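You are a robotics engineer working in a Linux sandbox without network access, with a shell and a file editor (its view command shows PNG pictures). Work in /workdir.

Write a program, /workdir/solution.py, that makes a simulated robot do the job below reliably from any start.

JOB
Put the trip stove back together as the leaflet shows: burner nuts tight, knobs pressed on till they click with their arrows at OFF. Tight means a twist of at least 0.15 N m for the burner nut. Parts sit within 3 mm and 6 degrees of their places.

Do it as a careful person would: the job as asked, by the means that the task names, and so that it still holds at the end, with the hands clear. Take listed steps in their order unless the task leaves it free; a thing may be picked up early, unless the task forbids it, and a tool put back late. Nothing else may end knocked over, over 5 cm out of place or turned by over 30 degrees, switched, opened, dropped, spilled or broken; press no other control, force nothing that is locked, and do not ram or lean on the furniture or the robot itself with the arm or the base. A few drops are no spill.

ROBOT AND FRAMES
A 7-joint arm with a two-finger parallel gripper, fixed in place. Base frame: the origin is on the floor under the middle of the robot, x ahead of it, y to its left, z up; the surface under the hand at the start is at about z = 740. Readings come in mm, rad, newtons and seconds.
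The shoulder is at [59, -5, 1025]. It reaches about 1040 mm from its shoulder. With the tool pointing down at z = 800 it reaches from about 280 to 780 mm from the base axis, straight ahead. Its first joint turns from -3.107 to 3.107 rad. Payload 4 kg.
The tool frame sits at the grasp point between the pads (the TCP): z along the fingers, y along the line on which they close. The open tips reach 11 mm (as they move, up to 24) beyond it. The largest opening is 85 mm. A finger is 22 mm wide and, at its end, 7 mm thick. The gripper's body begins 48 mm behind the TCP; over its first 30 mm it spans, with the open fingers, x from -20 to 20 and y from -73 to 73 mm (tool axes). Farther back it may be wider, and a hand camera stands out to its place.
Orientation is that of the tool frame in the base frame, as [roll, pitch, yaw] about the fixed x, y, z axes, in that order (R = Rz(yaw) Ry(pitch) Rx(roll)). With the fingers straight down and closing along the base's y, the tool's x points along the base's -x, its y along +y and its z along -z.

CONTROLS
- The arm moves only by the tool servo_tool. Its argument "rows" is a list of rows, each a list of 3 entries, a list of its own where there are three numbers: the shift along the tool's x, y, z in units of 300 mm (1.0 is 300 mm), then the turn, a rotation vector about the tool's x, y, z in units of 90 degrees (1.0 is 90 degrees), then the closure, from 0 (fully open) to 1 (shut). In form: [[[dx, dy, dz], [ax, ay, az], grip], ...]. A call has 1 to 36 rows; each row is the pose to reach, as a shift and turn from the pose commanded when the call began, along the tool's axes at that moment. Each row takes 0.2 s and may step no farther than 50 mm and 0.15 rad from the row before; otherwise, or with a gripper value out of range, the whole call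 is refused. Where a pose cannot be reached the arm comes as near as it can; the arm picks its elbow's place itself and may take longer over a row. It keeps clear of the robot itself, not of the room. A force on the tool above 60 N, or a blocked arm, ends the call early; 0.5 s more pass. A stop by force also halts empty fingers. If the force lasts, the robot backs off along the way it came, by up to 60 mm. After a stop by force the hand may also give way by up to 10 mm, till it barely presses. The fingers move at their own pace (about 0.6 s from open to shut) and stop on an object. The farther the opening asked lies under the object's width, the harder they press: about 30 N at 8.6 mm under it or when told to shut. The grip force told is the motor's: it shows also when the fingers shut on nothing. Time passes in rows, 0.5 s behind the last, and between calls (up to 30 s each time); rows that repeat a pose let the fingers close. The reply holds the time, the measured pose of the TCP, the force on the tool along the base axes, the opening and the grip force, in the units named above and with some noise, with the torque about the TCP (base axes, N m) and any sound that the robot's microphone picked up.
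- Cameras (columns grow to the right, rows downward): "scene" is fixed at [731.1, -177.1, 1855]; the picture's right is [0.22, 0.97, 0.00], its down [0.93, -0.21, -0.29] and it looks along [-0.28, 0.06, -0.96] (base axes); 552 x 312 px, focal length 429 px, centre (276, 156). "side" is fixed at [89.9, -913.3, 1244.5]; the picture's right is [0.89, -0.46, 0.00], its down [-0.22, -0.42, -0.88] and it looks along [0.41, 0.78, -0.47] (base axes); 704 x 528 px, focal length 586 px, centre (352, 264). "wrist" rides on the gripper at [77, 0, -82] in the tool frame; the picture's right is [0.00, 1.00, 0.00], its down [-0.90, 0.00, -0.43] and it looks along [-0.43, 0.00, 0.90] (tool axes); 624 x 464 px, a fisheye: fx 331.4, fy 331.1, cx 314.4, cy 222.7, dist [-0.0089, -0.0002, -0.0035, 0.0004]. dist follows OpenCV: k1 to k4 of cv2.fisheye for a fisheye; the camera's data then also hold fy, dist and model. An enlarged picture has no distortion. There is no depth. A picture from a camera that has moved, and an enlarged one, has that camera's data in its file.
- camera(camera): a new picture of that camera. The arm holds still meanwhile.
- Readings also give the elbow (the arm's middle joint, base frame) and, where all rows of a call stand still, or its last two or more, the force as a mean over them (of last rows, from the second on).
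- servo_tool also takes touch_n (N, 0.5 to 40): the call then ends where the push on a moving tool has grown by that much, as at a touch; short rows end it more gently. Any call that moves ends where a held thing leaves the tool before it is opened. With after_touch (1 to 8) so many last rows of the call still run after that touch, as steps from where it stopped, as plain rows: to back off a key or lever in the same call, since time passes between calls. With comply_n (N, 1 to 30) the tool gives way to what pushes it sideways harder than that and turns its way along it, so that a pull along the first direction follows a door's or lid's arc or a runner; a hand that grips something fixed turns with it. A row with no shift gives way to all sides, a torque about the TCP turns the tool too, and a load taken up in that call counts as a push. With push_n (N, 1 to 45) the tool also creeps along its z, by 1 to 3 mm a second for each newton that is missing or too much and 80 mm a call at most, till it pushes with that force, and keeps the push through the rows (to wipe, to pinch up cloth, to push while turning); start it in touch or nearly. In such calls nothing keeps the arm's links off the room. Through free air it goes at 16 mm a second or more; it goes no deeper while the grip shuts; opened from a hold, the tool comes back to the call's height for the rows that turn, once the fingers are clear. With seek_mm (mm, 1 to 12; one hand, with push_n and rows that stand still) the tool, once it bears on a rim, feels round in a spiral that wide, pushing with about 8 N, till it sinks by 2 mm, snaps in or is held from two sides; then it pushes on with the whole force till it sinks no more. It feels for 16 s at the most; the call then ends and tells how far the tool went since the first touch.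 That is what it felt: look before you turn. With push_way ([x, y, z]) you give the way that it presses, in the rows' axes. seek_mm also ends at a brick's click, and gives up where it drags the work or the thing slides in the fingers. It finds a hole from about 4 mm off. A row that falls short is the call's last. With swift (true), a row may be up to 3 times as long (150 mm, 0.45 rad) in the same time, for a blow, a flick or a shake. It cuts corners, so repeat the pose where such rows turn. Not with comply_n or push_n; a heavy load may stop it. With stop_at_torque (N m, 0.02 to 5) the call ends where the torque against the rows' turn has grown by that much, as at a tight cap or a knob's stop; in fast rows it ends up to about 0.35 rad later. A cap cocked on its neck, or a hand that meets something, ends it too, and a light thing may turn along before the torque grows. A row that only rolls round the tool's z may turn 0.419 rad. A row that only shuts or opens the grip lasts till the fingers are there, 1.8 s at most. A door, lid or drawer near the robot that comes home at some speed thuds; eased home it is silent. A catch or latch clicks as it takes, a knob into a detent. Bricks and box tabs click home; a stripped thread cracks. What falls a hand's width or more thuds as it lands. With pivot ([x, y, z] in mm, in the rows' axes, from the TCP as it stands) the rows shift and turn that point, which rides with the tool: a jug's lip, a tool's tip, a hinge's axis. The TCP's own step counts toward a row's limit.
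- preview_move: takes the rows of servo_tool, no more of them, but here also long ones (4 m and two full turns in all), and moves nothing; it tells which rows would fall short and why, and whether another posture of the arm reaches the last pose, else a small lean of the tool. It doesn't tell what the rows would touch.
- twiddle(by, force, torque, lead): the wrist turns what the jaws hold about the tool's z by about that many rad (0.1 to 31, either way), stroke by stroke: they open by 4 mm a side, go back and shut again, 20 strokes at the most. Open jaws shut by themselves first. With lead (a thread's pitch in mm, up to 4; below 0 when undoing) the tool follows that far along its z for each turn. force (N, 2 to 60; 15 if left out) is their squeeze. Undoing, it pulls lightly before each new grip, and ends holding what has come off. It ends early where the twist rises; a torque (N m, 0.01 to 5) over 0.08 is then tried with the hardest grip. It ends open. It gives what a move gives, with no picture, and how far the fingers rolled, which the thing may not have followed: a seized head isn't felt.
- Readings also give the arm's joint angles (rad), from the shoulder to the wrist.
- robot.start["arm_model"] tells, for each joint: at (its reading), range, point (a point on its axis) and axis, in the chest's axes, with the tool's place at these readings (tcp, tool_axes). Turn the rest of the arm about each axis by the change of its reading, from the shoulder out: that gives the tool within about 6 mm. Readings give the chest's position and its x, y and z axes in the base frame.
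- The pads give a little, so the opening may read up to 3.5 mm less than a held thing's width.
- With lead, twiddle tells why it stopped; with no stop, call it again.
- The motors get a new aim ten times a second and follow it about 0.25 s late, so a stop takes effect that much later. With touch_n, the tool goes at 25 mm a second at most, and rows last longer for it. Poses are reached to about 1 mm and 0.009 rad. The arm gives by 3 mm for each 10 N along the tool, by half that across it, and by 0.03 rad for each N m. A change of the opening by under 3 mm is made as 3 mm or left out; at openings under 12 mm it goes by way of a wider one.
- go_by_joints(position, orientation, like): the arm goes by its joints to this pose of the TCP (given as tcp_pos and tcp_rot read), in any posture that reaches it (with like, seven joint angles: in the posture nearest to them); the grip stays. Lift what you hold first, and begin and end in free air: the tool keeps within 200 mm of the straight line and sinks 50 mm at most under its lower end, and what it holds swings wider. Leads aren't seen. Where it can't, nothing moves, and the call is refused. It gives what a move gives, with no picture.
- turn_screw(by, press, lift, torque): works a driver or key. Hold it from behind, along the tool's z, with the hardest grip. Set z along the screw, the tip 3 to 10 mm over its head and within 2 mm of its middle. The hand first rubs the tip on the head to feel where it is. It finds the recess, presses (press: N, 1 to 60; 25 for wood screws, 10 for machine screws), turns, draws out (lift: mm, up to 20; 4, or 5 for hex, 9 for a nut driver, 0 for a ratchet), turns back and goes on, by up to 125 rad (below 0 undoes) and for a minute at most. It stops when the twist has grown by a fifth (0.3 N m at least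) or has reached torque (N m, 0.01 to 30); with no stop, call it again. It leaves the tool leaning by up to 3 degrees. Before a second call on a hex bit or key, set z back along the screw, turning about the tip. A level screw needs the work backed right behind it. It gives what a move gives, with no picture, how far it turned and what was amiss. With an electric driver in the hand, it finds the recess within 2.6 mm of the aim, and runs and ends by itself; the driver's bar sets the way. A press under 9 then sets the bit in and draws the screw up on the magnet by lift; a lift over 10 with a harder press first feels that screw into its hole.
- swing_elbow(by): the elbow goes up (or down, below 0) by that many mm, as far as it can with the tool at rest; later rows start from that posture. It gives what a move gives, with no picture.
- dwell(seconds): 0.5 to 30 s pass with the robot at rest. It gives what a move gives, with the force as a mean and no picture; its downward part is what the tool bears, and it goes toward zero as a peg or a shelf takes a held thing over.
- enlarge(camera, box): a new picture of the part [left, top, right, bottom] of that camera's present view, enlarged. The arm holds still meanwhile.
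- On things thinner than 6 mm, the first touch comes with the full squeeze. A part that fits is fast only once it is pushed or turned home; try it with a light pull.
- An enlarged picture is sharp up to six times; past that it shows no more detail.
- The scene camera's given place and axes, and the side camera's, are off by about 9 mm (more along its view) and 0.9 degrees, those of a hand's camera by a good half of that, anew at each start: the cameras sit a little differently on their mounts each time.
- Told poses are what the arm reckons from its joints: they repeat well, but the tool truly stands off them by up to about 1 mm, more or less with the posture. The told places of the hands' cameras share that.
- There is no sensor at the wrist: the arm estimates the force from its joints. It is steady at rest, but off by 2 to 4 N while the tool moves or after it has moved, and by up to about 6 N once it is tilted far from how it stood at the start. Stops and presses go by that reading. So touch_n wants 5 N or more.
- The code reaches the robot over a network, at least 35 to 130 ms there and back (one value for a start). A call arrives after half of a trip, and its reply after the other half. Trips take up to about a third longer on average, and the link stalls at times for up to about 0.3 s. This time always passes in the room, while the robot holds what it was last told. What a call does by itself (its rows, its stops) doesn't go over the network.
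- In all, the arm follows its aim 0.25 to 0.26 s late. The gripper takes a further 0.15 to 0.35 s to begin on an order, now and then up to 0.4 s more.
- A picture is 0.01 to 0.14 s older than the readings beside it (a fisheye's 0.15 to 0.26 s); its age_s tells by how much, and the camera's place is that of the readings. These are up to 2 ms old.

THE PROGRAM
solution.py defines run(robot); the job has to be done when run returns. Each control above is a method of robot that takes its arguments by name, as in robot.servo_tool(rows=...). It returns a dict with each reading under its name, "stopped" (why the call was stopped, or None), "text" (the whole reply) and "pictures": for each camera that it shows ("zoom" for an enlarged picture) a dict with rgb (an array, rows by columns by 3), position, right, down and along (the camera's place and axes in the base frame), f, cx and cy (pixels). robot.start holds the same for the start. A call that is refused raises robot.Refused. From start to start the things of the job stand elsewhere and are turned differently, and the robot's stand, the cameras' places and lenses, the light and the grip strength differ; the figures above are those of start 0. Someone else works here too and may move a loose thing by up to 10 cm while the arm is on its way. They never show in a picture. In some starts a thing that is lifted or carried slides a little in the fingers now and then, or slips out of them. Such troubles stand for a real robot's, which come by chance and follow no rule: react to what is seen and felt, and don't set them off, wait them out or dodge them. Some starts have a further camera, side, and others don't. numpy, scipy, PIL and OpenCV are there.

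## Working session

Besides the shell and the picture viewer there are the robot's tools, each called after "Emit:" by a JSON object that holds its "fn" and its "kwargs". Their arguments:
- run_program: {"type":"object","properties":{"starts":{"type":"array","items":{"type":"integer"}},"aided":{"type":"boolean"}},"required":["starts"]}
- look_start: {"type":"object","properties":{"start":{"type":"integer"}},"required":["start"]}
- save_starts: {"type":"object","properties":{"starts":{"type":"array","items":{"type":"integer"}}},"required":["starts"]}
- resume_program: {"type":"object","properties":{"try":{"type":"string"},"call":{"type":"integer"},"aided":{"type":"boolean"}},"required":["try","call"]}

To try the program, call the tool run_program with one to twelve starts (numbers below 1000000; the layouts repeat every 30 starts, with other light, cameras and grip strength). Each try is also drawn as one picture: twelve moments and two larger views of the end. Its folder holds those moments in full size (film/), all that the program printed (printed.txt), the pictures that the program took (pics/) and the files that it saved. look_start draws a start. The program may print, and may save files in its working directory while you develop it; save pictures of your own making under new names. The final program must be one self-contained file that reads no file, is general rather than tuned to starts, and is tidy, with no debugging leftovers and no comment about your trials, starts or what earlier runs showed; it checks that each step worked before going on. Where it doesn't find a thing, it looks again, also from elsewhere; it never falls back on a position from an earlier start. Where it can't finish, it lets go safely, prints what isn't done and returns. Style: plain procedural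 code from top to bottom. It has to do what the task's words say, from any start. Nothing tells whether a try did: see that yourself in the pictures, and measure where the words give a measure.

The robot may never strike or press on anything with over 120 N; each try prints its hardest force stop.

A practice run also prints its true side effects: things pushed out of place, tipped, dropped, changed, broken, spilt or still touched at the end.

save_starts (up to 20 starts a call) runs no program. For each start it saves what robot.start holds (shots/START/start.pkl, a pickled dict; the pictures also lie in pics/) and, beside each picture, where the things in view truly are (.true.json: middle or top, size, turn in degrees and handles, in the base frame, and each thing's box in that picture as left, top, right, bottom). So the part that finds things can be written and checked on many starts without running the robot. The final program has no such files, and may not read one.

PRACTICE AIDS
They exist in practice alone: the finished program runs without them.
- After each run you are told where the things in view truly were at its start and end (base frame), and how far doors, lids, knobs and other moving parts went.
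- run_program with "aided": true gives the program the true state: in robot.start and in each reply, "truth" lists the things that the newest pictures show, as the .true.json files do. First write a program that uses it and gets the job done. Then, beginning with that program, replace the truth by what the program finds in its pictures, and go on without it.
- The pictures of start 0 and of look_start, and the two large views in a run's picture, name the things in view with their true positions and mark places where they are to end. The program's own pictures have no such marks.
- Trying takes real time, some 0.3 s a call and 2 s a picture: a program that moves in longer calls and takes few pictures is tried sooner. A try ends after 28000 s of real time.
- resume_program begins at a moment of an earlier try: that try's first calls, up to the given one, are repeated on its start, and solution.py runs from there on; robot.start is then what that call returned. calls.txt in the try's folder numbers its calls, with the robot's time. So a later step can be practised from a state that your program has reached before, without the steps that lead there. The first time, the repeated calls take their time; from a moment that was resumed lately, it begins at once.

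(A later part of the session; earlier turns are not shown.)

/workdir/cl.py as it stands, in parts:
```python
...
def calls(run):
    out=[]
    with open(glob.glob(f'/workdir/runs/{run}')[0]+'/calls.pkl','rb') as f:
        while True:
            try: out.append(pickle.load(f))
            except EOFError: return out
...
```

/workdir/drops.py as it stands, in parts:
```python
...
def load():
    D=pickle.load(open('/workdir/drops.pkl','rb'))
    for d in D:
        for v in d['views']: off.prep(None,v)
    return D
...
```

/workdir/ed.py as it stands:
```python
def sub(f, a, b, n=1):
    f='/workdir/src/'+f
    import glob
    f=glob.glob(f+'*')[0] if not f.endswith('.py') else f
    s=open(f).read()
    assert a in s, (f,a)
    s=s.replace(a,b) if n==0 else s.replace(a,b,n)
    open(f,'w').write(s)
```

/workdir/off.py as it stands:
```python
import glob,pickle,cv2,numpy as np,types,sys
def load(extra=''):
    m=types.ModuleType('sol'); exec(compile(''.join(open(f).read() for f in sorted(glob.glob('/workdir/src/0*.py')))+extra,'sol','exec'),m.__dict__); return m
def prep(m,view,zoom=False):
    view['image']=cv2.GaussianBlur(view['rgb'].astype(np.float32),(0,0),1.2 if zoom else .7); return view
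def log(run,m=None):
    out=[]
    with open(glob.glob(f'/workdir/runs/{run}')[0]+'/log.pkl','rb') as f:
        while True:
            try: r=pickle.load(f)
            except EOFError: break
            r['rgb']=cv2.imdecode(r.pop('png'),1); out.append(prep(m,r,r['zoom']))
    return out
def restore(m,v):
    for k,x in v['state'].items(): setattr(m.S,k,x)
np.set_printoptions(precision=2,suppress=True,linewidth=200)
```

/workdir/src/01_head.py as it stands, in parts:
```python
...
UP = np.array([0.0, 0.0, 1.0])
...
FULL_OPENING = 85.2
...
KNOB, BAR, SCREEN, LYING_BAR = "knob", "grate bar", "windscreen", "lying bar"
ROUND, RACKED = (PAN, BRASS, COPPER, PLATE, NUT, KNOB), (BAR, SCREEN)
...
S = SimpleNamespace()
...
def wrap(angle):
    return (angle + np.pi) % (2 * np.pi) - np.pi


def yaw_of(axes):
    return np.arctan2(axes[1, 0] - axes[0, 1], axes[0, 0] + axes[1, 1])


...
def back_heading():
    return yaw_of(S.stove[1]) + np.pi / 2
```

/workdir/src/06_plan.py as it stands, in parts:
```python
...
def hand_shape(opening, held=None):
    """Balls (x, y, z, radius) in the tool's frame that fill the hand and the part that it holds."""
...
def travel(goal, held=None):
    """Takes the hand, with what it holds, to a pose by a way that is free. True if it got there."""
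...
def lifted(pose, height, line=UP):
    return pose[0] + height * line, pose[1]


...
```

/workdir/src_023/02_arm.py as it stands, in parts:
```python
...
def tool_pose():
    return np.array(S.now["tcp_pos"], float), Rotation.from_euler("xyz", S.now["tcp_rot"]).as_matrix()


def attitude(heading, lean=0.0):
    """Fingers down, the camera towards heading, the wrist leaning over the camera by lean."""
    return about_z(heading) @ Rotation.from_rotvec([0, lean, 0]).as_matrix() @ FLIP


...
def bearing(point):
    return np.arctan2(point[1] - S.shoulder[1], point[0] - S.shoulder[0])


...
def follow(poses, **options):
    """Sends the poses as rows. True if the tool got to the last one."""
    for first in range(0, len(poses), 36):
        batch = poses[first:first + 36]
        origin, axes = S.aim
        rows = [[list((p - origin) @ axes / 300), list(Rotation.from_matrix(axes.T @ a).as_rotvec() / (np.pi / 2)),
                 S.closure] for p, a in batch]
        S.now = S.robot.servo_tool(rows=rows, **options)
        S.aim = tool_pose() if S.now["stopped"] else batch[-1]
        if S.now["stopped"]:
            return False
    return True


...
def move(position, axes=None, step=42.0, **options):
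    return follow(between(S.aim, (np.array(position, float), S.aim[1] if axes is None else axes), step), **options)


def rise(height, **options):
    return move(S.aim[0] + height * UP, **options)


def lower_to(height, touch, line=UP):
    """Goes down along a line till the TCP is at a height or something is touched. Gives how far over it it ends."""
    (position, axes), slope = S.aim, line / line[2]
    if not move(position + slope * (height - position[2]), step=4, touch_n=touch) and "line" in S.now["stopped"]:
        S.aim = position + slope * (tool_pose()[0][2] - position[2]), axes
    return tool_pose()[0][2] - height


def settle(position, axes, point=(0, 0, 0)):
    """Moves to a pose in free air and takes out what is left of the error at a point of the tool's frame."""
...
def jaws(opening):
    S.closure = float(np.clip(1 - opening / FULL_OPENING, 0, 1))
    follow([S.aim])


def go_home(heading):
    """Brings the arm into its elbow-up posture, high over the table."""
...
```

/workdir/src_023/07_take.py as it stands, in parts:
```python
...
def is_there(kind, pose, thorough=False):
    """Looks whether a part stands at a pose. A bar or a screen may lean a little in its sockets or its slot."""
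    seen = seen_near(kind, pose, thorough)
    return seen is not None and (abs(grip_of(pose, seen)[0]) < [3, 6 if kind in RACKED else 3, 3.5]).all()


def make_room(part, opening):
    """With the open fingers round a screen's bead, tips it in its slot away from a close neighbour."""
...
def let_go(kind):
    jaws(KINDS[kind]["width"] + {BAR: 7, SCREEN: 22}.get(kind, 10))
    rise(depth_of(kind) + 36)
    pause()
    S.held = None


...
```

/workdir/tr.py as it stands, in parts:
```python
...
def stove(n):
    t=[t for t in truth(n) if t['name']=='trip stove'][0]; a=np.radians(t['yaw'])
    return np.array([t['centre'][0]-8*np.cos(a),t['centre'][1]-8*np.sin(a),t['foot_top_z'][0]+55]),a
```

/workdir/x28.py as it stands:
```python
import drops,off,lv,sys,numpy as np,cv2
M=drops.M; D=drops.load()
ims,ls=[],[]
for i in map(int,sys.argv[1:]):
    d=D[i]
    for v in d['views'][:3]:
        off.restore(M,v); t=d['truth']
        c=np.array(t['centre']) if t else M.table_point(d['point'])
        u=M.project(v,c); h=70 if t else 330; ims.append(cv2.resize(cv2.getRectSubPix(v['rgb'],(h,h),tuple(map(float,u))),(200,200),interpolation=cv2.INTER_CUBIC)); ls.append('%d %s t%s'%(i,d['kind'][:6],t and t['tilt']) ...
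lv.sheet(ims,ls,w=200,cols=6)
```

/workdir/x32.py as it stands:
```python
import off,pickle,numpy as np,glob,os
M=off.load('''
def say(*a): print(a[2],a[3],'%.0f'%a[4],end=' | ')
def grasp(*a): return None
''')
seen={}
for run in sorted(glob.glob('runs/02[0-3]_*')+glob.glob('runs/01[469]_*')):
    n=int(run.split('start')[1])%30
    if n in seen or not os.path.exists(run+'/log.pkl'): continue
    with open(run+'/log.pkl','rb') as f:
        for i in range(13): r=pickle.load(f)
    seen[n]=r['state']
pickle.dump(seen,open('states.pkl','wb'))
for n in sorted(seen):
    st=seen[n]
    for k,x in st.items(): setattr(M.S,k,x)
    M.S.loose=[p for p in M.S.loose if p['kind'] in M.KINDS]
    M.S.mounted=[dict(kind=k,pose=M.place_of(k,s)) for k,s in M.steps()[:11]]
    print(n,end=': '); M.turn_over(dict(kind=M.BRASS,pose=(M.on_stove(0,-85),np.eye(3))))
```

```bash
cd /workdir; python3 - <<'E'
import pickle,numpy as np
np.set_printoptions(precision=2,suppress=True,linewidth=200)
C=[]
with open('runs/024_start0/calls.pkl','rb') as f:
    while True:
        try: C.append(pickle.load(f))
        except EOFError: break
for i,(n,k,r) in enumerate(C):
    if r['stopped'] and 'touch' not in r['stopped'][:30].lower(): print(i,r['t'],r['stopped'][:150])
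E
awk '$0 ~ /turn over|on rim|again|tipped|ribs|caught/' runs/024_start0/say.txt | cut -c1-200; grep -h -E "ribs" runs/024_start*/say.txt | cut -c10-50 | tr '\n' ' '
```

```text
25 79.0 stopped in row 14: the force on the tool changed by as much as was asked; the commanded pose now lies on the row's line, as far along as the tool got
49 115.7 stopped in row 3: the force on the tool changed by as much as was asked; the commanded pose now lies on the row's line, as far along as the tool got
65 153.7 stopped in row 1: the held thing left the tool; the commanded pose is now the measured one
66 154.8 stopped in row 3: the force on the tool changed by as much as was asked; the commanded pose now lies on the row's line, as far along as the tool got
96 213.6 stopped in row 14: the force on the tool changed by as much as was asked; the commanded pose now lies on the row's line, as far along as the tool got
112 260.0 stopped in row 10: the force on the tool changed by as much as was asked; the commanded pose now lies on the row's line, as far along as the tool got
136 294.9 stopped in row 4: the force on the tool changed by as much as was asked; the commanded pose now lies on the row's line, as far along as the tool got
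155 339.1 stopped in row 10: the force on the tool changed by as much as was asked; the commanded pose now lies on the row's line, as far along as the tool got
176 389.1 stopped in row 10: the force on the tool changed by as much as was asked; the commanded pose now lies on the row's line, as far along as the tool got
225 487.9 stopped in row 10: the force on the tool changed by as much as was asked; the commanded pose now lies on the row's line, as far along as the tool got
246 538.7 stopped in row 10: the force on the tool changed by as much as was asked; the commanded pose now lies on the row's line, as far along as the tool got
266 565.1 stopped in row 1: the force on the tool passed its limit at 65 N (the readings are from after the stop); the commanded pose is now the measured one
294 624.3 stopped in row 10: the force on the tool changed by as much as was asked; the commanded pose now lies on the row's line, as far along as the tool got
[  82.2] turn over knob -1.26 [0, 0, 0] 11.886171980710678
[ 103.0] on rim 1.3 32.8 [1.8, 0.6, 4.1] [-1.222, 0.798, -0.661, 1.93, -0.033, 0.913, -0.922]
[ 111.3] again 32.8
[ 115.7] tipped 10.8 32.8 [-0.3, 1.2, 0.2]
[ 137.6] turn over knob -1.24 [0, 0, 0] 25.714970854751733
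[ 154.8] on rim 15.7 0.0 [1.2, 0.3, 1.2] [-3.061, -1.234, -1.524, 1.969, -1.105, 1.908, 0.326]
[ 161.2] again 34.8
[ 165.6] tipped 4.1 34.8 [0.8, 0.0, -0.1]
[ 172.8] caught up True
[ 263.1] turn over copper ring -1.26 [0, 0, 0] 11.980093300263949
[ 282.6] on rim 5.0 40.8 [0.4, -0.5, 0.6] [-3.06, -1.267, -1.527, 1.99, -1.129, 1.913, 0.353]
[ 290.1] again 40.8
[ 294.9] tipped 2.3 40.8 [0.5, -0.9, 1.8]
[ 302.0] caught up True
[ 318.6] ribs [0.03 0.02 0.1 ]
[ 365.6] ribs [0.06 0.17 0.14]
[ 411.4] ribs [0.03 0.03 0.17]
[ 411.4] turn over copper ring -1.26 [0, 0, 0] 11.75447816294345
[ 430.4] on rim 5.5 40.5 [0.6, -0.9, 2.6] [-3.06, -1.311, -1.482, 1.988, -1.143, 1.969, 0.38]
[ 439.3] again 40.8
[ 443.6] tipped 2.6 40.8 [-0.3, -1.5, 1.3]
[ 450.8] caught up True
[ 467.3] ribs [11.95 17.96  4.07]
[ 513.5] ribs [11.91  7.71 10.71]
[ 541.8] turn over brass ring -1.26 [0, 0, 0] 13.18640823719766
[ 558.2] on rim 11.0 52.5 [2.3, -1.5, 1.0] [-3.081, -0.391, -2.704, 2.246, -3.053, -0.471, 1.829]
[ 566.9] again 0.0
[ 571.9] tipped 5.8 0.0 [1.7, -1.0, 0.6]
[ 579.6] caught up True
[ 586.1] caught up True
[ 599.7] ribs [12.55 21.19  3.31]
[ 648.3] ribs [12.95  3.88  9.96]
ribs [0.03 0.02 0.1 ] ribs [0.06 0.17 0.14] ribs [0.03 0.03 0.17] ribs [11.95 17.96  4.07] ribs [11.91  7.71 10.71] ribs [12.55 21.19  3.31] ribs [12.95  3.88  9.96] ribs [0.08 0.13 0.14] ribs [0.18 0.03 0.18] ribs [0.13 0.21 0.07] ribs [8.75 8.07 5.64] ribs [12.17  4.34  1.81] ribs [0.03 0.13 0.23] ribs [9.46 8.3  4.7 ] ribs [16.32  4.41 10.87] ribs [0.03 0.09 0.08] ribs [0.26 0.23 0.12] ribs [0.04 0.02 0.09] ribs [14.34 16.13  1.48] ribs [10.62  2.39 10.78] ribs [0.04 0.11 0.04] ribs [14.33 12.47  3.62] ribs [9.37 6.45 7.39] ribs [0.02 0.05 0.08] ribs [0.02 0.06 0.05] ribs [0.01 0.07 0.03] ribs [17.3   8.99  3.52] ribs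 [9.13 4.14 8.02] ribs [0.13 0.1  0.29] ribs [12.2   9.84  3.92] ribs [11.83  3.48  7.2 ] ribs [0.06 0.15 0.23] ribs [0.03 0.35 0.2 ] ribs [0.08 0.06 0.02] ribs [10.77 17.9   5.26] ribs [8.49 4.13 7.23] ribs [0.06 0.08 0.1 ] ribs [ 8.39 19.3   4.42] ribs [ 9.55 20.8   4.71] ribs [12.96  7.86 12.03] 
```

```bash
cd /workdir && cat > x33.py <<'E'
import pickle,numpy as np,glob,sys
np.set_printoptions(precision=2,suppress=True,linewidth=200)
def calls(run):
    C=[]
    with open(run+'/calls.pkl','rb') as f:
        while True:
            try: C.append(pickle.load(f))
            except EOFError: break
    return C
if __name__=='__main__':
  for run in sorted(glob.glob('runs/02[34]_*')):
    C=calls(run)[2:]
    J=np.array([r['joint angles'] for n,k,r in C]); E=np.array([r['elbow'] for n,k,r in C])
    short=[(round(r['t'])) for n,k,r in C if 'short' in r['text'] or 'reach' in r['text'].split('1.0]]')[-1]]
    print(run[5:],J.min(0),J.max(0),'elbow z',E[:,2].min(),short[:8])
E
python3 x33.py; grep "caught up" runs/023_start1007/say.txt runs/023_start1000/say.txt; python3 - <<'E'
from x33 import *
C=calls('runs/024_start0')
for i,(n,k,r) in enumerate(C):
    if 75<r['t']<160 or 535<r['t']<568: print(i,r['t'],n[:5],len(k.get('rows',[])),np.array(r['tcp_pos']).round(),np.array(r['joint angles']),np.array(r['elbow']).round(),r['grip_width'])
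E
```

```text
023_start1000 [-0.16 -0.14 -0.96  0.35 -0.41  0.34 -2.58] [1.71 1.37 0.51 2.3  0.8  1.68 1.74] elbow z 1114.1 []
023_start1001 [-1.26 -0.1  -0.61  0.26 -0.66  0.15 -2.7 ] [0.92 1.25 0.97 2.48 0.58 1.69 2.3 ] elbow z 1160.9 []
023_start1002 [-0.7  -0.05 -1.12  0.15 -0.43  0.25 -2.43] [1.39 1.33 0.54 2.25 1.11 1.68 2.19] elbow z 1129.9 []
023_start1003 [-0.84 -0.19 -0.65  0.42 -0.77  0.15 -3.04] [1.43 1.29 1.23 2.5  0.37 1.48 2.02] elbow z 1137.1 []
023_start1004 [-1.09 -0.13 -0.46  0.05 -0.59  0.14 -2.46] [0.89 1.28 0.8  2.46 0.38 1.73 2.31] elbow z 1142.0 []
023_start1005 [-0.19 -0.16 -1.04  0.17 -0.59  0.19 -2.98] [1.68 1.31 0.84 2.48 0.61 1.69 2.09] elbow z 1132.0 []
023_start1006 [-1.07 -0.26 -0.64  0.15 -0.7   0.15 -2.8 ] [0.71 1.3  0.93 2.49 0.63 1.74 2.3 ] elbow z 1138.0 []
023_start1007 [-0.96 -0.17 -0.46  0.19 -0.59  0.18 -2.32] [0.88 1.25 0.75 2.43 0.36 1.79 2.24] elbow z 1159.1 []
023_start1008 [-1.04 -0.1  -0.8   0.21 -0.65  0.12 -2.77] [0.73 1.21 0.87 2.47 0.48 1.73 2.21] elbow z 1171.0 []
023_start1009 [-0.91 -0.2  -0.72  0.4  -0.61  0.13 -2.75] [0.94 1.32 0.86 2.47 0.42 1.5  2.08] elbow z 1131.9 []
023_start1010 [-0.93 -0.23 -0.47  0.33 -0.6   0.11 -2.6 ] [1.   1.19 0.89 2.5  0.26 1.64 2.3 ] elbow z 1183.1 []
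023_start1011 [-0.35 -0.22 -1.07  0.19 -0.55  0.23 -3.  ] [1.3  1.34 0.73 2.4  0.65 1.65 2.19] elbow z 1124.1 []
024_start0 [-3.08 -1.74 -2.8   1.4  -3.07 -1.38 -2.84] [0.75 1.03 0.83 2.38 0.84 2.05 2.61] elbow z 948.0 [153, 154, 164, 166, 276, 283, 426, 427]
024_start10 [-0.63 -0.15 -1.75  0.57 -0.2   0.01 -2.35] [ 1.68  1.79 -0.08  2.48  1.46  1.77  1.22] elbow z 938.1 []
024_start16 [-0.73 -1.46 -0.43  0.97 -1.11 -0.16 -3.06] [3.07 1.49 2.66 2.52 1.83 1.73 1.63] elbow z 1052.1 [421, 422, 424, 424, 425, 426, 428, 449]
024_start23 [-0.42 -0.05 -1.68  0.66 -0.05  0.13 -2.12] [ 1.27  1.72 -0.01  2.44  1.81  1.7   1.44] elbow z 971.0 []
024_start28 [-0.45 -0.28 -1.6   0.41 -0.78  0.04 -2.21] [1.8  1.67 1.23 2.49 1.12 1.59 2.5 ] elbow z 988.1 []
024_start5 [-1.93 -0.97 -2.23  1.19 -2.88 -2.05 -2.64] [2.92 1.7  2.41 2.46 1.23 1.37 3.06] elbow z 976.0 [739, 740, 746]
runs/023_start1007/say.txt:[  31.4] caught up False
runs/023_start1007/say.txt:[  54.4] caught up False
runs/023_start1007/say.txt:[ 154.4] caught up False
runs/023_start1007/say.txt:[ 200.4] caught up False
runs/023_start1007/say.txt:[ 218.2] caught up False
runs/023_start1007/say.txt:[ 796.7] caught up False
runs/023_start1007/say.txt:[ 841.3] caught up False
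runs/023_start1007/say.txt:[ 943.6] caught up False
runs/023_start1007/say.txt:[ 981.5] caught up False
runs/023_start1000/say.txt:[ 767.7] caught up False
runs/023_start1000/say.txt:[ 806.3] caught up False
24 75.5 servo 1 [361. -99. 867.] [-0.35  0.31 -0.04  2.18  0.03  0.65  0.27] [ 178.  -48. 1426.] 33.2
25 79.0 servo 14 [361. -99. 819.] [-0.34  0.43 -0.03  2.24  0.04  0.48  0.26] [ 222.  -63. 1408.] 33.2
26 80.2 servo 1 [361. -99. 819.] [-0.34  0.43 -0.03  2.24  0.04  0.48  0.26] [ 222.  -63. 1408.] 44.0
27 81.2 servo 2 [360. -99. 878.] [-0.35  0.28 -0.04  2.17  0.03  0.69  0.28] [ 166.  -45. 1429.] 44.0
28 82.2 servo 2 [360. -99. 878.] [-0.35  0.28 -0.04  2.17  0.03  0.69  0.28] [ 167.  -45. 1429.] 44.0
29 88.7 servo 17 [361. -84. 859.] [ 0.72  0.73  0.29  2.21  0.83  0.94 -2.77] [ 275.  182. 1338.] 44.0
30 89.4 servo 1 [361. -84. 837.] [ 0.73  0.8   0.3   2.21  0.84  0.89 -2.82] [ 290.  196. 1318.] 44.0
31 91.0 servo 5 [360. -85. 819.] [ 0.75  0.85  0.33  2.2   0.83  0.83 -2.84] [ 297.  213. 1300.] 44.0
32 92.7 servo 1 [360. -85. 819.] [ 0.75  0.85  0.33  2.21  0.83  0.83 -2.84] [ 297.  213. 1300.] 32.8
33 93.8 servo 3 [360. -84. 847.] [ 0.75  0.77  0.34  2.21  0.81  0.89 -2.78] [ 279.  197. 1326.] 32.8
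34 97.7 servo 12 [ 360. -116.  840.] [-1.22  0.76 -0.66  1.93 -0.06  0.94 -0.91] [ 153. -272. 1332.] 32.8
35 98.5 servo 1 [ 360. -117.  841.] [-1.22  0.76 -0.66  1.93 -0.06  0.95 -0.91] [ 152. -272. 1332.] 32.8
36 100.0 servo 1 [ 361. -118.  841.] [-1.23  0.77 -0.68  1.92 -0.04  0.95 -0.93] [ 150. -275. 1330.] 32.8
37 100.8 servo 1 [ 361. -118.  841.] [-1.23  0.77 -0.68  1.92 -0.04  0.95 -0.93] [ 150. -276. 1330.] 32.8
38 101.6 servo 1 [ 360. -117.  840.] [-1.23  0.77 -0.68  1.93 -0.04  0.94 -0.93] [ 150. -276. 1330.] 32.8
39 103.0 servo 4 [ 360. -117.  827.] [-1.22  0.8  -0.66  1.93 -0.03  0.91 -0.92] [ 156. -283. 1321.] 32.8
40 104.2 servo 1 [ 360. -118.  825.] [-1.22  0.8  -0.66  1.93 -0.03  0.91 -0.92] [ 157. -284. 1320.] 44.0
41 106.6 servo 8 [361. -93. 831.] [ 0.33  0.46  0.26  2.31  0.69  0.54 -2.3 ] [ 241.   55. 1400.] 44.0
42 107.3 servo 1 [360. -93. 825.] [ 0.34  0.48  0.27  2.31  0.7   0.52 -2.32] [ 248.   60. 1396.] 44.0
43 108.1 servo 1 [360. -93. 825.] [ 0.34  0.48  0.27  2.31  0.7   0.52 -2.32] [ 249.   60. 1396.] 44.0
44 108.9 servo 1 [361. -93. 826.] [ 0.33  0.48  0.26  2.31  0.7   0.52 -2.32] [ 248.   59. 1397.] 44.0
45 109.7 servo 1 [360. -93. 824.] [ 0.34  0.48  0.27  2.31  0.7   0.52 -2.32] [ 249.   60. 1396.] 44.0
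46 111.3 servo 1 [360. -93. 824.] [ 0.34  0.48  0.27  2.31  0.7   0.52 -2.32] [ 249.   60. 1396.] 32.8
47 112.1 servo 1 [361. -93. 835.] [ 0.33  0.45  0.25  2.3   0.68  0.56 -2.29] [ 238.   55. 1402.] 32.8
48 114.5 servo 8 [ 361. -107.  835.] [-1.2   0.77 -0.65  1.95 -0.07  0.91 -0.92] [ 159. -272. 1331.] 32.8
49 115.7 servo 4 [ 361. -107.  831.] [-1.19  0.77 -0.64  1.95 -0.07  0.9  -0.92] [ 161. -273. 1328.] 32.8
50 116.9 servo 1 [ 361. -107.  831.] [-1.19  0.77 -0.64  1.95 -0.07  0.9  -0.92] [ 161. -273. 1328.] 44.0
51 117.8 servo 2 [ 360. -107.  877.] [-1.22  0.67 -0.68  1.92 -0.11  1.02 -0.92] [ 142. -245. 1357.] 44.0
52 118.8 servo 2 [ 360. -107.  876.] [-1.22  0.67 -0.67  1.92 -0.11  1.02 -0.92] [ 143. -246. 1356.] 44.0
53 122.8 servo 17 [340.  17. 963.] [-0.94 -0.15 -0.96  2.25 -0.05  0.76 -0.32] [  13.   50. 1440.] 85.2
54 124.7 servo 6 [324. -87. 968.] [-0.99 -0.06 -0.63  2.19 -0.05  0.87  0.07] [  38.   21. 1445.] 85.2
55 126.6 servo 6 [ 275. -180.  963.] [-1.13 -0.1  -0.28  2.27 -0.2   0.78  0.67] [  36.   37. 1443.] 85.2
56 133.4 servo 12 [337. -12. 942.] [-1.01 -0.09 -0.96  2.31 -0.01  0.67 -0.29] [  29.   34. 1443.] 85.2
57 135.5 servo 7 [322. -93. 947.] [-1.08 -0.01 -0.72  2.23 -0.01  0.79  0.03] [  50.    4. 1446.] 85.2
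58 137.6 servo 7 [ 283. -166.  942.] [-1.22 -0.07 -0.44  2.32 -0.2   0.68  0.58] [  44.   26. 1444.] 85.2
59 143.7 servo 16 [363. -89. 884.] [-1.85 -1.38 -1.56  2.17 -0.59  0.83 -1.08] [ 162.  402. 1099.] 43.2
60 144.4 servo 1 [363. -89. 862.] [-1.85 -1.42 -1.62  2.17 -0.64  0.81 -1.1 ] [ 165.  403. 1083.] 43.2
61 146.6 servo 8 [363. -89. 832.] [-1.87 -1.46 -1.7   2.17 -0.69  0.77 -1.13] [ 170.  404. 1067.] 43.2
62 148.3 servo 1 [363. -89. 831.] [-1.87 -1.46 -1.7   2.17 -0.69  0.77 -1.13] [ 170.  404. 1067.] 32.8
63 149.4 servo 3 [363. -89. 859.] [-1.86 -1.41 -1.63  2.17 -0.64  0.8  -1.11] [ 166.  403. 1085.] 32.8
64 152.9 servo 12 [ 365. -121.  846.] [-3.06 -1.22 -1.54  1.97 -1.1   1.89  0.32] [ 455.   43. 1165.] 32.5
65 153.7 servo 1 [ 364. -121.  846.] [-3.06 -1.22 -1.54  1.97 -1.1   1.89  0.32] [ 455.   43. 1165.] 0.0
66 154.8 servo 5 [ 365. -122.  845.] [-3.06 -1.23 -1.52  1.97 -1.1   1.91  0.33] [ 457.   43. 1158.] 0.0
67 156.0 servo 1 [ 364. -121.  845.] [-3.06 -1.25 -1.51  1.97 -1.11  1.93  0.34] [ 459.   44. 1152.] 43.5
68 158.0 servo 7 [ 363. -102.  831.] [-2.25 -1.55 -1.18  2.27 -1.23  1.41 -0.15] [ 318.  333. 1028.] 43.5
69 158.8 servo 1 [ 362. -101.  825.] [-2.25 -1.56 -1.19  2.28 -1.24  1.41 -0.15] [ 317.  333. 1024.] 43.5
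70 159.5 servo 1 [ 363. -101.  826.] [-2.25 -1.55 -1.19  2.27 -1.24  1.41 -0.15] [ 318.  333. 1025.] 43.5
244 535.1 servo 1 [360. -99. 848.] [-2.81 -0.5  -2.19  2.19 -0.61  0.74  1.04] [ 251.   81. 1391.] 52.8
245 535.9 servo 1 [361. -99. 848.] [-2.81 -0.5  -2.19  2.19 -0.61  0.74  1.03] [ 250.   81. 1391.] 52.8
246 538.7 servo 10 [362. -99. 815.] [-2.86 -0.59 -2.23  2.23 -0.77  0.68  1.18] [ 284.   80. 1372.] 52.5
247 539.8 servo 1 [362. -99. 816.] [-2.86 -0.59 -2.23  2.23 -0.77  0.68  1.18] [ 284.   80. 1372.] 63.5
248 540.8 servo 2 [361. -99. 859.] [-2.75 -0.51 -2.09  2.18 -0.63  0.8   1.05] [ 247.   93. 1390.] 63.5
249 541.8 servo 2 [361. -99. 858.] [-2.75 -0.51 -2.09  2.17 -0.62  0.8   1.05] [ 248.   94. 1390.] 63.5
250 545.9 servo 17 [361. -87. 853.] [-2.35 -0.78 -2.65  2.19 -2.36 -0.81  0.49] [ 258.  224. 1322.] 63.5
251 546.6 servo 1 [361. -87. 831.] [-2.36 -0.85 -2.67  2.19 -2.35 -0.77  0.44] [ 273.  235. 1302.] 63.5
252 548.0 servo 4 [361. -87. 816.] [-2.36 -0.89 -2.66  2.19 -2.35 -0.73  0.42] [ 281.  244. 1287.] 63.5
253 549.7 servo 1 [361. -87. 817.] [-2.36 -0.89 -2.67  2.19 -2.35 -0.73  0.42] [ 281.  243. 1288.] 52.5
254 551.0 servo 3 [361. -87. 845.] [-2.35 -0.81 -2.65  2.19 -2.36 -0.79  0.48] [ 263.  229. 1314.] 52.5
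255 553.3 servo 12 [ 361. -102.  847.] [-3.06 -0.37 -2.76  2.24 -3.05 -0.51  1.76] [ 212.   30. 1417.] 52.5
256 554.1 servo 1 [ 361. -108.  855.] [-3.08 -0.35 -2.76  2.23 -3.04 -0.54  1.78] [ 204.   27. 1420.] 52.5
257 555.0 servo 1 [ 360. -116.  856.] [-3.06 -0.35 -2.72  2.23 -3.05 -0.53  1.8 ] [ 204.   29. 1420.] 52.5
258 555.9 servo 1 [ 359. -120.  853.] [-3.08 -0.36 -2.72  2.24 -3.05 -0.51  1.82] [ 208.   27. 1418.] 52.5
259 556.7 servo 1 [ 359. -120.  853.] [-3.08 -0.36 -2.72  2.24 -3.05 -0.51  1.82] [ 208.   27. 1418.] 52.5
260 558.2 servo 4 [ 359. -129.  843.] [-3.08 -0.39 -2.7   2.25 -3.05 -0.47  1.83] [ 221.   27. 1413.] 52.5
261 559.6 servo 1 [ 359. -129.  843.] [-3.08 -0.39 -2.7   2.24 -3.05 -0.47  1.82] [ 222.   28. 1413.] 63.2
262 561.8 servo 8 [ 360. -110.  830.] [-2.06 -1.26 -2.3   2.11 -2.71 -0.71  0.7 ] [ 234.  363. 1149.] 63.2
263 562.6 servo 1 [ 360. -114.  827.] [-2.07 -1.25 -2.3   2.12 -2.71 -0.68  0.71] [ 238.  360. 1153.] 63.2
264 563.4 servo 1 [ 358. -114.  826.] [-2.09 -1.24 -2.31  2.12 -2.71 -0.69  0.71] [ 242.  355. 1159.] 63.2
265 564.1 servo 1 [ 356. -112.  824.] [-2.1  -1.21 -2.33  2.12 -2.7  -0.7   0.69] [ 247.  348. 1169.] 63.2
266 565.1 servo 1 [ 355. -106.  824.] [-2.11 -1.18 -2.34  2.12 -2.71 -0.71  0.7 ] [ 247.  344. 1181.] 63.2
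267 566.9 servo 1 [ 356. -107.  824.] [-2.11 -1.2  -2.34  2.11 -2.71 -0.72  0.7 ] [ 247.  346. 1175.] 0.0
268 567.7 servo 1 [ 355. -107.  835.] [-2.1  -1.17 -2.33  2.12 -2.69 -0.73  0.71] [ 243.  344. 1185.] 0.0
```

```bash
cd /workdir && python3 - <<'E'
from x33 import *
C=calls('runs/024_start0')
for i in (64,255,256,257,262,265):
    n,k,r=C[i]; print(i,r['stopped'],[x for x in r if x not in C[3][2]],'\n   ',r['text'][:60].replace('\n',' | '),'...',r['text'].split('1.0]]')[-1].replace('\n',' | '))
import re,collections
cnt=collections.Counter()
for run in sorted(glob.glob('runs/02[234]_*')):
    for n,k,r in calls(run):
        if n=='servo_tool':
            t=re.sub(r'[-\d.]+','#',r['text'].split('1.0]]')[-1].strip())
            cnt[run[5:8],t[:170]]+=1
for k,v in cnt.most_common(40): print(v,k)
E
```

```text
64 None ['out of reach, approached as far as the arm can'] 
    t: 152.9 | tcp_pos: [364.9, -121.1, 845.9] | tcp_rot: [-3.135, 0 ... 
255 None ['out of reach, approached as far as the arm can'] 
    t: 553.3 | tcp_pos: [360.8, -101.5, 846.7] | tcp_rot: [3.138, -0 ... 
256 None [] 
    t: 554.1 | tcp_pos: [361.2, -107.5, 855.2] | tcp_rot: [3.138, -0 ... 
257 None [] 
    t: 555.0 | tcp_pos: [360.0, -115.7, 856.1] | tcp_rot: [-3.14, -0 ... 
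262 None [] 
    t: 561.8 | tcp_pos: [359.8, -110.4, 830.5] | tcp_rot: [3.137, -1 ... 
265 None [] 
    t: 564.1 | tcp_pos: [355.8, -111.6, 824.2] | tcp_rot: [-3.135, - ... 
4473 ('023', '')
2023 ('024', '')
1047 ('022', '')
194 ('022', 'stops so far: #, the hardest at # N')
119 ('023', "stopped in row #: the force on the tool changed by as much as was asked; the commanded pose now lies on the row's line, as far along as the tool got")
64 ('024', "stopped in row #: the force on the tool changed by as much as was asked; the commanded pose now lies on the row's line, as far along as the tool got")
38 ('024', 'stops so far: #, the hardest at # N')
24 ('023', 'heard: snap')
23 ('022', "stopped in row #: the force on the tool changed by as much as was asked; the commanded pose now lies on the row's line, as far along as the tool got")
7 ('022', "stops so far: #, the hardest at # N\nstopped in row #: the force on the tool changed by as much as was asked; the commanded pose now lies on the row's line, as far along a")
4 ('022', 'heard: thud')
4 ('023', 'stopped in row #: the held thing left the tool; the commanded pose is now the measured one')
2 ('024', 'stopped in row #: the held thing left the tool; the commanded pose is now the measured one')
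1 ('022', 'stops so far: #, the hardest at # N\nstopped in row #: the force on the tool passed its limit at # N (the readings are from after the stop); the commanded pose is now the ')
1 ('022', 'stops so far: #, the hardest at # N\nstopped in row #: the held thing left the tool; the commanded pose is now the measured one')
1 ('022', 'heard: thud\nstops so far: #, the hardest at # N')
1 ('023', 'heard: thud\nstopped in row #: the held thing left the tool; the commanded pose is now the measured one')
1 ('024', 'stops so far: #, the hardest at # N\nstopped in row #: the force on the tool passed its limit at # N (the readings are from after the stop); the commanded pose is now the ')
1 ('024', "stops so far: #, the hardest at # N\nstopped in row #: the force on the tool changed by as much as was asked; the commanded pose now lies on the row's line, as far along a")
```

```bash
cd /workdir && python3 - <<'E'
from x33 import *
C=calls('runs/024_start0')
for i in (64,255):
    n,k,r=C[i]; print(r['text'])
for run in sorted(glob.glob('runs/02[234]_*')):
    L=[(round(r['t']),r['out of reach, approached as far as the arm can']) for n,k,r in calls(run) if 'out of reach' in r['text']]
    if L: print(run,str(L)[:600])
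E
```

```text
t: 152.9
tcp_pos: [364.9, -121.1, 845.9]
tcp_rot: [-3.135, 0.448, -1.572]
ft_force: [-0.2, -0.5, 1.4]
moment: [-0.18, -0.05, -0.21]
grip_width: 32.5
grip_force: 30.0
joint angles: [-3.063, -1.215, -1.541, 1.97, -1.1, 1.89, 0.318]
elbow: [454.9, 43.1, 1164.9]
out of reach, approached as far as the arm can: row 12 (row 12: joint 1 at its end (1 is at the shoulder); short by 5.0 mm and 0.157 rad)
joints allow a turn about the tool's z of: [3.316, -2.793]
chest position: [0.1, -0.1, 1024.9]
chest axes: [[1.0, 0.0, 0.0], [0.0, 1.0, 0.0], [0.0, 0.0, 1.0]]
t: 553.3
tcp_pos: [360.8, -101.5, 846.7]
tcp_rot: [3.138, -0.185, -1.576]
ft_force: [2.5, -1.4, 1.2]
moment: [0.22, 0.23, -0.29]
grip_width: 52.5
grip_force: 30.0
joint angles: [-3.063, -0.368, -2.759, 2.244, -3.049, -0.508, 1.761]
elbow: [212.1, 30.2, 1417.0]
out of reach, approached as far as the arm can: row 7 (row 7: joint 1, 5 at its end (1 is at the shoulder); short by 3.0 mm and 0.14 rad)
joints allow a turn about the tool's z of: [4.712, -1.222]
chest position: [0.1, -0.1, 1024.9]
chest axes: [[1.0, 0.0, 0.0], [0.0, 1.0, 0.0], [0.0, 0.0, 1.0]]
runs/022_start10 [(345, 'row 19 (row 19: joint 6 at its end (1 is at the shoulder); short by 27.0 mm and 0.0 rad)'), (346, 'row 1 (row 1: joint 6 at its end (1 is at the shoulder); short by 24.0 mm and 0.0 rad)'), (348, 'row 1 (row 1: joint 6 at its end (1 is at the shoulder); short by 20.0 mm and 0.017 rad)'), (348, 'row 1 (row 1: joint 6 at its end (1 is at the shoulder); short by 10.0 mm and 0.035 rad)'), (349, 'row 1 (row 1: joint 6 at its end (1 is at the shoulder); short by 11.0 mm and 0.035 rad)'), (350, 'row 1 (row 1: joint 6 at its end (1 is at the shoulder); short by 12.0 mm and 0.035 rad)'), (354, '
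runs/024_start0 [(153, 'row 12 (row 12: joint 1 at its end (1 is at the shoulder); short by 5.0 mm and 0.157 rad)'), (154, 'row 1 (row 1: joint 1 at its end (1 is at the shoulder); short by 3.0 mm and 0.0 rad)'), (164, 'row 8 (row 8: joint 1 at its end (1 is at the shoulder); short by 3.0 mm and 0.14 rad)'), (166, 'row 4 (row 4: joint 1, 6 at its end (1 is at the shoulder); short by 5.0 mm and 0.0 rad)'), (276, 'row 12 (row 12: joint 1 at its end (1 is at the shoulder); short by 3.0 mm and 0.157 rad)'), (283, 'row 4 (row 4: joint 1 at its end (1 is at the shoulder); short by 4.0 mm and 0.0 rad)'), (426, 'row 
runs/024_start16 [(421, 'row 23 (row 23: joint 1 at its end (1 is at the shoulder); short by 10.0 mm and 0.0 rad)'), (422, 'row 1 (row 1: joint 1 at its end (1 is at the shoulder); short by 11.0 mm and 0.0 rad)'), (424, 'row 1 (row 1: joint 1 at its end (1 is at the shoulder); short by 8.0 mm and 0.0 rad)'), (424, 'row 1 (row 1: joint 1 at its end (1 is at the shoulder); short by 7.0 mm and 0.0 rad)'), (425, 'row 1 (row 1: joint 1 at its end (1 is at the shoulder); short by 7.0 mm and 0.0 rad)'), (426, 'row 1 (row 1: joint 1 at its end (1 is at the shoulder); short by 7.0 mm and 0.0 rad)'), (428, 'row 9 (row 9
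runs/024_start5 [(739, 'row 12 (row 12: joint 6, 7 at its end (1 is at the shoulder); short by 11.0 mm and 0.157 rad)'), (740, 'row 1 (row 1: joint 6, 7 at its end (1 is at the shoulder); short by 11.0 mm and 0.087 rad)'), (746, 'row 4 (row 4: joint 6, 7 at its end (1 is at the shoulder); short by 5.0 mm and 0.0 rad)')]
```

```bash
cd /workdir && python3 - <<'E'
from ed import sub
sub('02_','''        S.aim = tool_pose() if S.now["stopped"] else batch[-1]
        if S.now["stopped"]:
            return False
    return True
''','''        if S.now["stopped"] or "out of reach" in S.now["text"]:
            S.aim = tool_pose()
            return False
        S.aim = batch[-1]
    return True
''')
sub('02_','''    if not move(position + slope * (height - position[2]), step=4, touch_n=touch) and "line" in S.now["stopped"]:
''','''    move(position + slope * (height - position[2]), step=4, touch_n=touch)
    if "line" in (S.now["stopped"] or ""):
''')
sub('02_','''    if arrived:
        S.aim = np.array(position, float), S.aim[1]
''','''    if arrived:
        S.aim = np.array(position, float), S.aim[1]
    return arrived
''')
sub('02_','''takes out what is left of the error at a point of the tool's frame."""''','''takes out what is left of the error at a point of the tool's frame.
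    True if it got there."""''')
sub('06_','''    shape = hand_shape(max(S.now["grip_width"], (1 - S.closure) * FULL_OPENING), held)
''','''    if held is None and abs(S.now["joint angles"][2]) > ELBOW_SWING:
        say("posture", S.now["joint angles"])
        go_home(bearing(S.stove[0]))
    shape = hand_shape(max(S.now["grip_width"], (1 - S.closure) * FULL_OPENING), held)
''')
sub('01_','HEADING_RANGE = 2.55\n','HEADING_RANGE = 2.55\nELBOW_SWING = 1.25\n')
sub('07_','''    settle(*above)
    if kind == SCREEN and not fallen:
        make_room(part, opening)
    elif kind in ROUND and not fallen and not is_there(kind, taken):
        rise(40)
        return None
''','''    if not settle(*above) or kind in ROUND and not fallen and not is_there(kind, taken):
        rise(40)
        return None
    if kind == SCREEN and not fallen:
        make_room(part, opening)
''')
sub('09_','''    heading = min(yaw_of(S.stove[1]) + np.array([0, np.pi]), key=lambda angle: abs(wrap(angle - bearing(ground))))
''','''    heading = bearing(ground) + np.copysign(1.15, wrap(back_heading() - bearing(ground))) * -1
''')
sub('09_','''bearing(ground) + np.copysign(1.15, wrap(back_heading() - bearing(ground))) * -1''','''bearing(ground) + np.copysign(1.15, wrap(bearing(ground) - back_heading()))''')
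sub('09_','''    if grasp(part, (pick, width + 10, taken, taken)) is None:
        return
    settle(*lifted(standing, 14))
    gap = lower_to(standing[0][2] - 1, 6)
    say("on rim %.1f" % gap, S.now["grip_width"], S.now["ft_force"], S.now["joint angles"])
    jaws(width + 10)
    move(*lifted(again, 6))
    settle(*again)
    jaws(0)
    say("again", S.now["grip_width"])
    rise(10)
    move(*lifted(tipped, 10))
    gap = lower_to(tipped[0][2] - radius / 4, 6)
    say("tipped %.1f" % gap, S.now["grip_width"], S.now["ft_force"])
    let_go(kind)
''','''    go_home(bearing(ground))
    travel((ground + 80 * UP, attitude(bearing(ground))))
    if grasp(part, (pick, width + 10, taken, taken)) is None:
        return
    arrived = settle(*lifted(standing, 14))
    gap = lower_to(standing[0][2] - 1, 6)
    say("on rim %.1f" % gap, S.now["grip_width"], S.now["ft_force"], S.now["joint angles"])
    jaws(width + 10)
    if arrived and move(*lifted(again, 6)) and settle(*again):
        jaws(0)
        say("again", S.now["grip_width"])
        rise(10)
        move(*lifted(tipped, 10))
        gap = lower_to(tipped[0][2] - radius / 4, 6)
        say("tipped %.1f" % gap, S.now["grip_width"], S.now["ft_force"])
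    let_go(kind)
''')
E
python3 x32.py; grep -h -E "on rim|tipped" runs/024_start{5,10,16,23,28}/say.txt | cut -c10-110 | awk '{print}' | head -60
```

```text
0: -1.15 [0, 0, 0] 11 | on rim 0.5 33.9 [-0.2, 0.8, 4.1] [-0.487, 0.785, 0.524, 1.799, -0.723, 1.311, -0.169]
tipped 5.8 34.5 [-0.4, 1.0, 2.8]
on rim 1.9 32.5 [-1.7, -0.2, 5.3] [-1.115, 0.789, -0.452, 1.766, -0.155, 1.063, -0.754]
tipped 0.0 32.8 [-0.9, -0.2, 2.6]
on rim 0.9 40.3 [0.6, 0.5, 6.3] [-1.436, 1.072, -1.093, 1.758, -2.731, -1.114, 1.827]
tipped -0.6 40.3 [-0.9, 0.4, 4.1]
on rim 0.8 40.3 [0.4, 0.4, 4.1] [-1.501, 1.272, -1.367, 1.752, -2.468, -1.257, 1.562]
tipped -0.3 40.3 [-0.8, 1.2, 2.2]
on rim 0.8 53.9 [-0.1, 0.5, 5.4] [-1.513, 1.354, -1.48, 1.754, -2.381, -1.335, 1.461]
tipped -0.5 52.8 [-0.7, 1.7, 2.5]
on rim 1.5 52.5 [0.0, 0.3, 6.2] [-1.513, 1.332, -1.454, 1.751, -2.405, -1.323, 1.491]
tipped 0.0 52.5 [0.6, 0.5, 2.3]
on rim 1.8 33.2 [0.0, -0.5, 2.4] [0.881, 1.134, -1.051, 1.506, 1.182, 1.735, 0.213]
tipped 13.3 33.2 [0.7, -0.8, -0.4]
on rim 1.8 33.2 [1.6, -2.3, 5.0] [0.965, 1.016, -0.822, 1.506, 1.044, 1.578, 0.3]
tipped 1.3 33.5 [-2.0, -2.2, 3.8]
on rim 2.0 41.2 [1.2, -1.1, 2.6] [0.878, 1.129, -1.058, 1.51, 1.183, 1.737, 0.209]
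tipped -0.1 40.5 [1.5, -0.6, 1.6]
on rim 2.8 41.2 [1.6, -0.4, 1.9] [0.881, 1.124, -1.045, 1.501, 1.175, 1.733, 0.227]
tipped -0.4 41.5 [-0.3, -0.9, 1.6]
on rim 2.0 52.8 [0.9, -0.8, 1.5] [0.878, 1.117, -1.047, 1.504, 1.169, 1.733, 0.225]
tipped -0.5 52.0 [-1.2, 0.7, 2.1]
on rim 1.3 52.0 [1.1, -0.9, 2.4] [0.932, 1.054, -0.918, 1.501, 1.093, 1.644, 0.267]
tipped -0.8 52.0 [0.5, -0.4, 1.7]
on rim 1.3 34.0 [1.1, -0.2, 3.3] [-0.471, 0.846, 0.489, 1.62, -0.705, 1.391, -0.244]
tipped 8.0 34.4 [-0.7, 1.3, 1.2]
on rim 1.3 33.2 [-1.0, 1.2, 4.7] [-0.703, 0.798, 0.101, 1.611, -0.487, 1.262, -0.447]
tipped 0.4 33.6 [0.8, 0.8, 1.6]
on rim 1.5 41.2 [-1.3, 2.2, 4.0] [-0.272, 0.962, 0.876, 1.623, -0.902, 1.597, -0.059]
tipped 0.5 40.5 [0.1, 1.1, 1.2]
on rim 0.9 40.5 [0.4, 1.3, 2.8] [1.703, -1.248, 1.864, 1.627, 0.588, 1.297, -1.436]
tipped -0.6 40.5 [1.3, 1.0, 0.7]
on rim -0.8 34.0 [0.3, 0.6, -0.1] [1.703, -1.262, 1.854, 1.63, 0.613, 1.299, -1.445]
tipped 6.2 34.0 [-0.4, -0.5, 0.5]
on rim 2.3 31.6 [0.5, 1.2, 2.5] [1.703, -1.234, 1.866, 1.635, 0.583, 1.293, -1.428]
tipped 0.6 34.0 [1.1, 0.8, 4.1]
on rim 0.4 33.8 [0.8, 1.3, 0.7] [0.752, 0.993, -0.803, 1.567, 1.122, 1.504, 0.417]
tipped 11.7 32.8 [1.2, 1.4, -0.6]
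on rim 0.4 33.1 [0.7, 1.6, 0.1] [0.721, 1.018, -0.878, 1.569, 1.164, 1.557, 0.391]
tipped 0.4 32.8 [2.7, 1.9, 1.8]
on rim -0.3 40.7 [1.2, 0.6, -1.3] [0.667, 1.096, -1.019, 1.559, 1.25, 1.667, 0.356]
tipped -0.7 41.0 [1.9, 0.7, -1.9]
on rim 0.6 40.7 [1.2, -0.2, 1.1] [0.681, 1.08, -0.993, 1.56, 1.232, 1.644, 0.363]
tipped -0.5 40.3 [2.7, 0.3, -0.7]
on rim 0.3 51.8 [2.2, 0.6, -0.5] [0.672, 1.079, -1.002, 1.559, 1.234, 1.656, 0.363]
tipped -0.5 51.8 [1.2, 0.1, -2.6]
on rim 0.7 52.9 [1.4, 1.4, -0.3] [0.672, 1.068, -0.993, 1.564, 1.225, 1.644, 0.367]
tipped -0.4 52.6 [1.1, 0.7, -0.5]
on rim 1.6 34.0 [-0.2, -0.5, 2.5] [0.74, 0.995, -0.941, 1.733, 1.11, 1.553, 0.185]
tipped 7.4 34.8 [-1.4, 1.9, -0.1]
on rim 0.6 33.2 [-1.2, 0.9, -0.1] [1.328, 0.738, 0.066, 1.756, 0.555, 1.049, 0.663]
tipped 0.4 33.2 [-1.3, -0.4, 2.5]
on rim 1.0 40.8 [0.8, 1.9, 0.8] [1.098, 0.77, -0.293, 1.747, 0.759, 1.18, 0.476]
tipped -0.4 40.8 [-1.0, 0.6, -0.8]
on rim 0.8 40.4 [-2.5, -0.1, 2.4] [1.401, 0.744, 0.171, 1.759, 0.489, 1.018, 0.723]
tipped -0.1 40.4 [-0.9, 1.0, -0.2]
on rim 1.7 33.6 [-1.2, -1.0, 3.6] [1.009, 0.803, -0.438, 1.744, 0.843, 1.244, 0.4]
tipped 10.6 33.2 [-1.4, 0.6, 1.3]
on rim 1.4 32.4 [-1.6, 1.3, 2.3] [1.518, 0.756, 0.326, 1.758, 0.37, 0.995, 0.822]
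tipped 0.5 33.6 [-0.8, -0.6, -0.2]Traceback (most recent call last):
  File "/workdir/x32.py", line 19, in <module>
    print(n,end=': '); M.turn_over(dict(kind=M.BRASS,pose=(M.on_stove(0,-85),np.eye(3))))
                       ~~~~~~~~~~~^^^^^^^^^^^^^^^^^^^^^^^^^^^^^^^^^^^^^^^^^^^^^^^^^^^^^^^
  File "sol", line 1382, in turn_over
  File "sol", line 219, in go_home
  File "sol", line 183, in rise
  File "sol", line 179, in move
  File "sol", line 155, in follow
AttributeError: 'types.SimpleNamespace' object has no attribute 'robot'
```

```bash
cd /workdir && python3 x28.py 98 99 155 143 55 129
```

```text
(no output)
```

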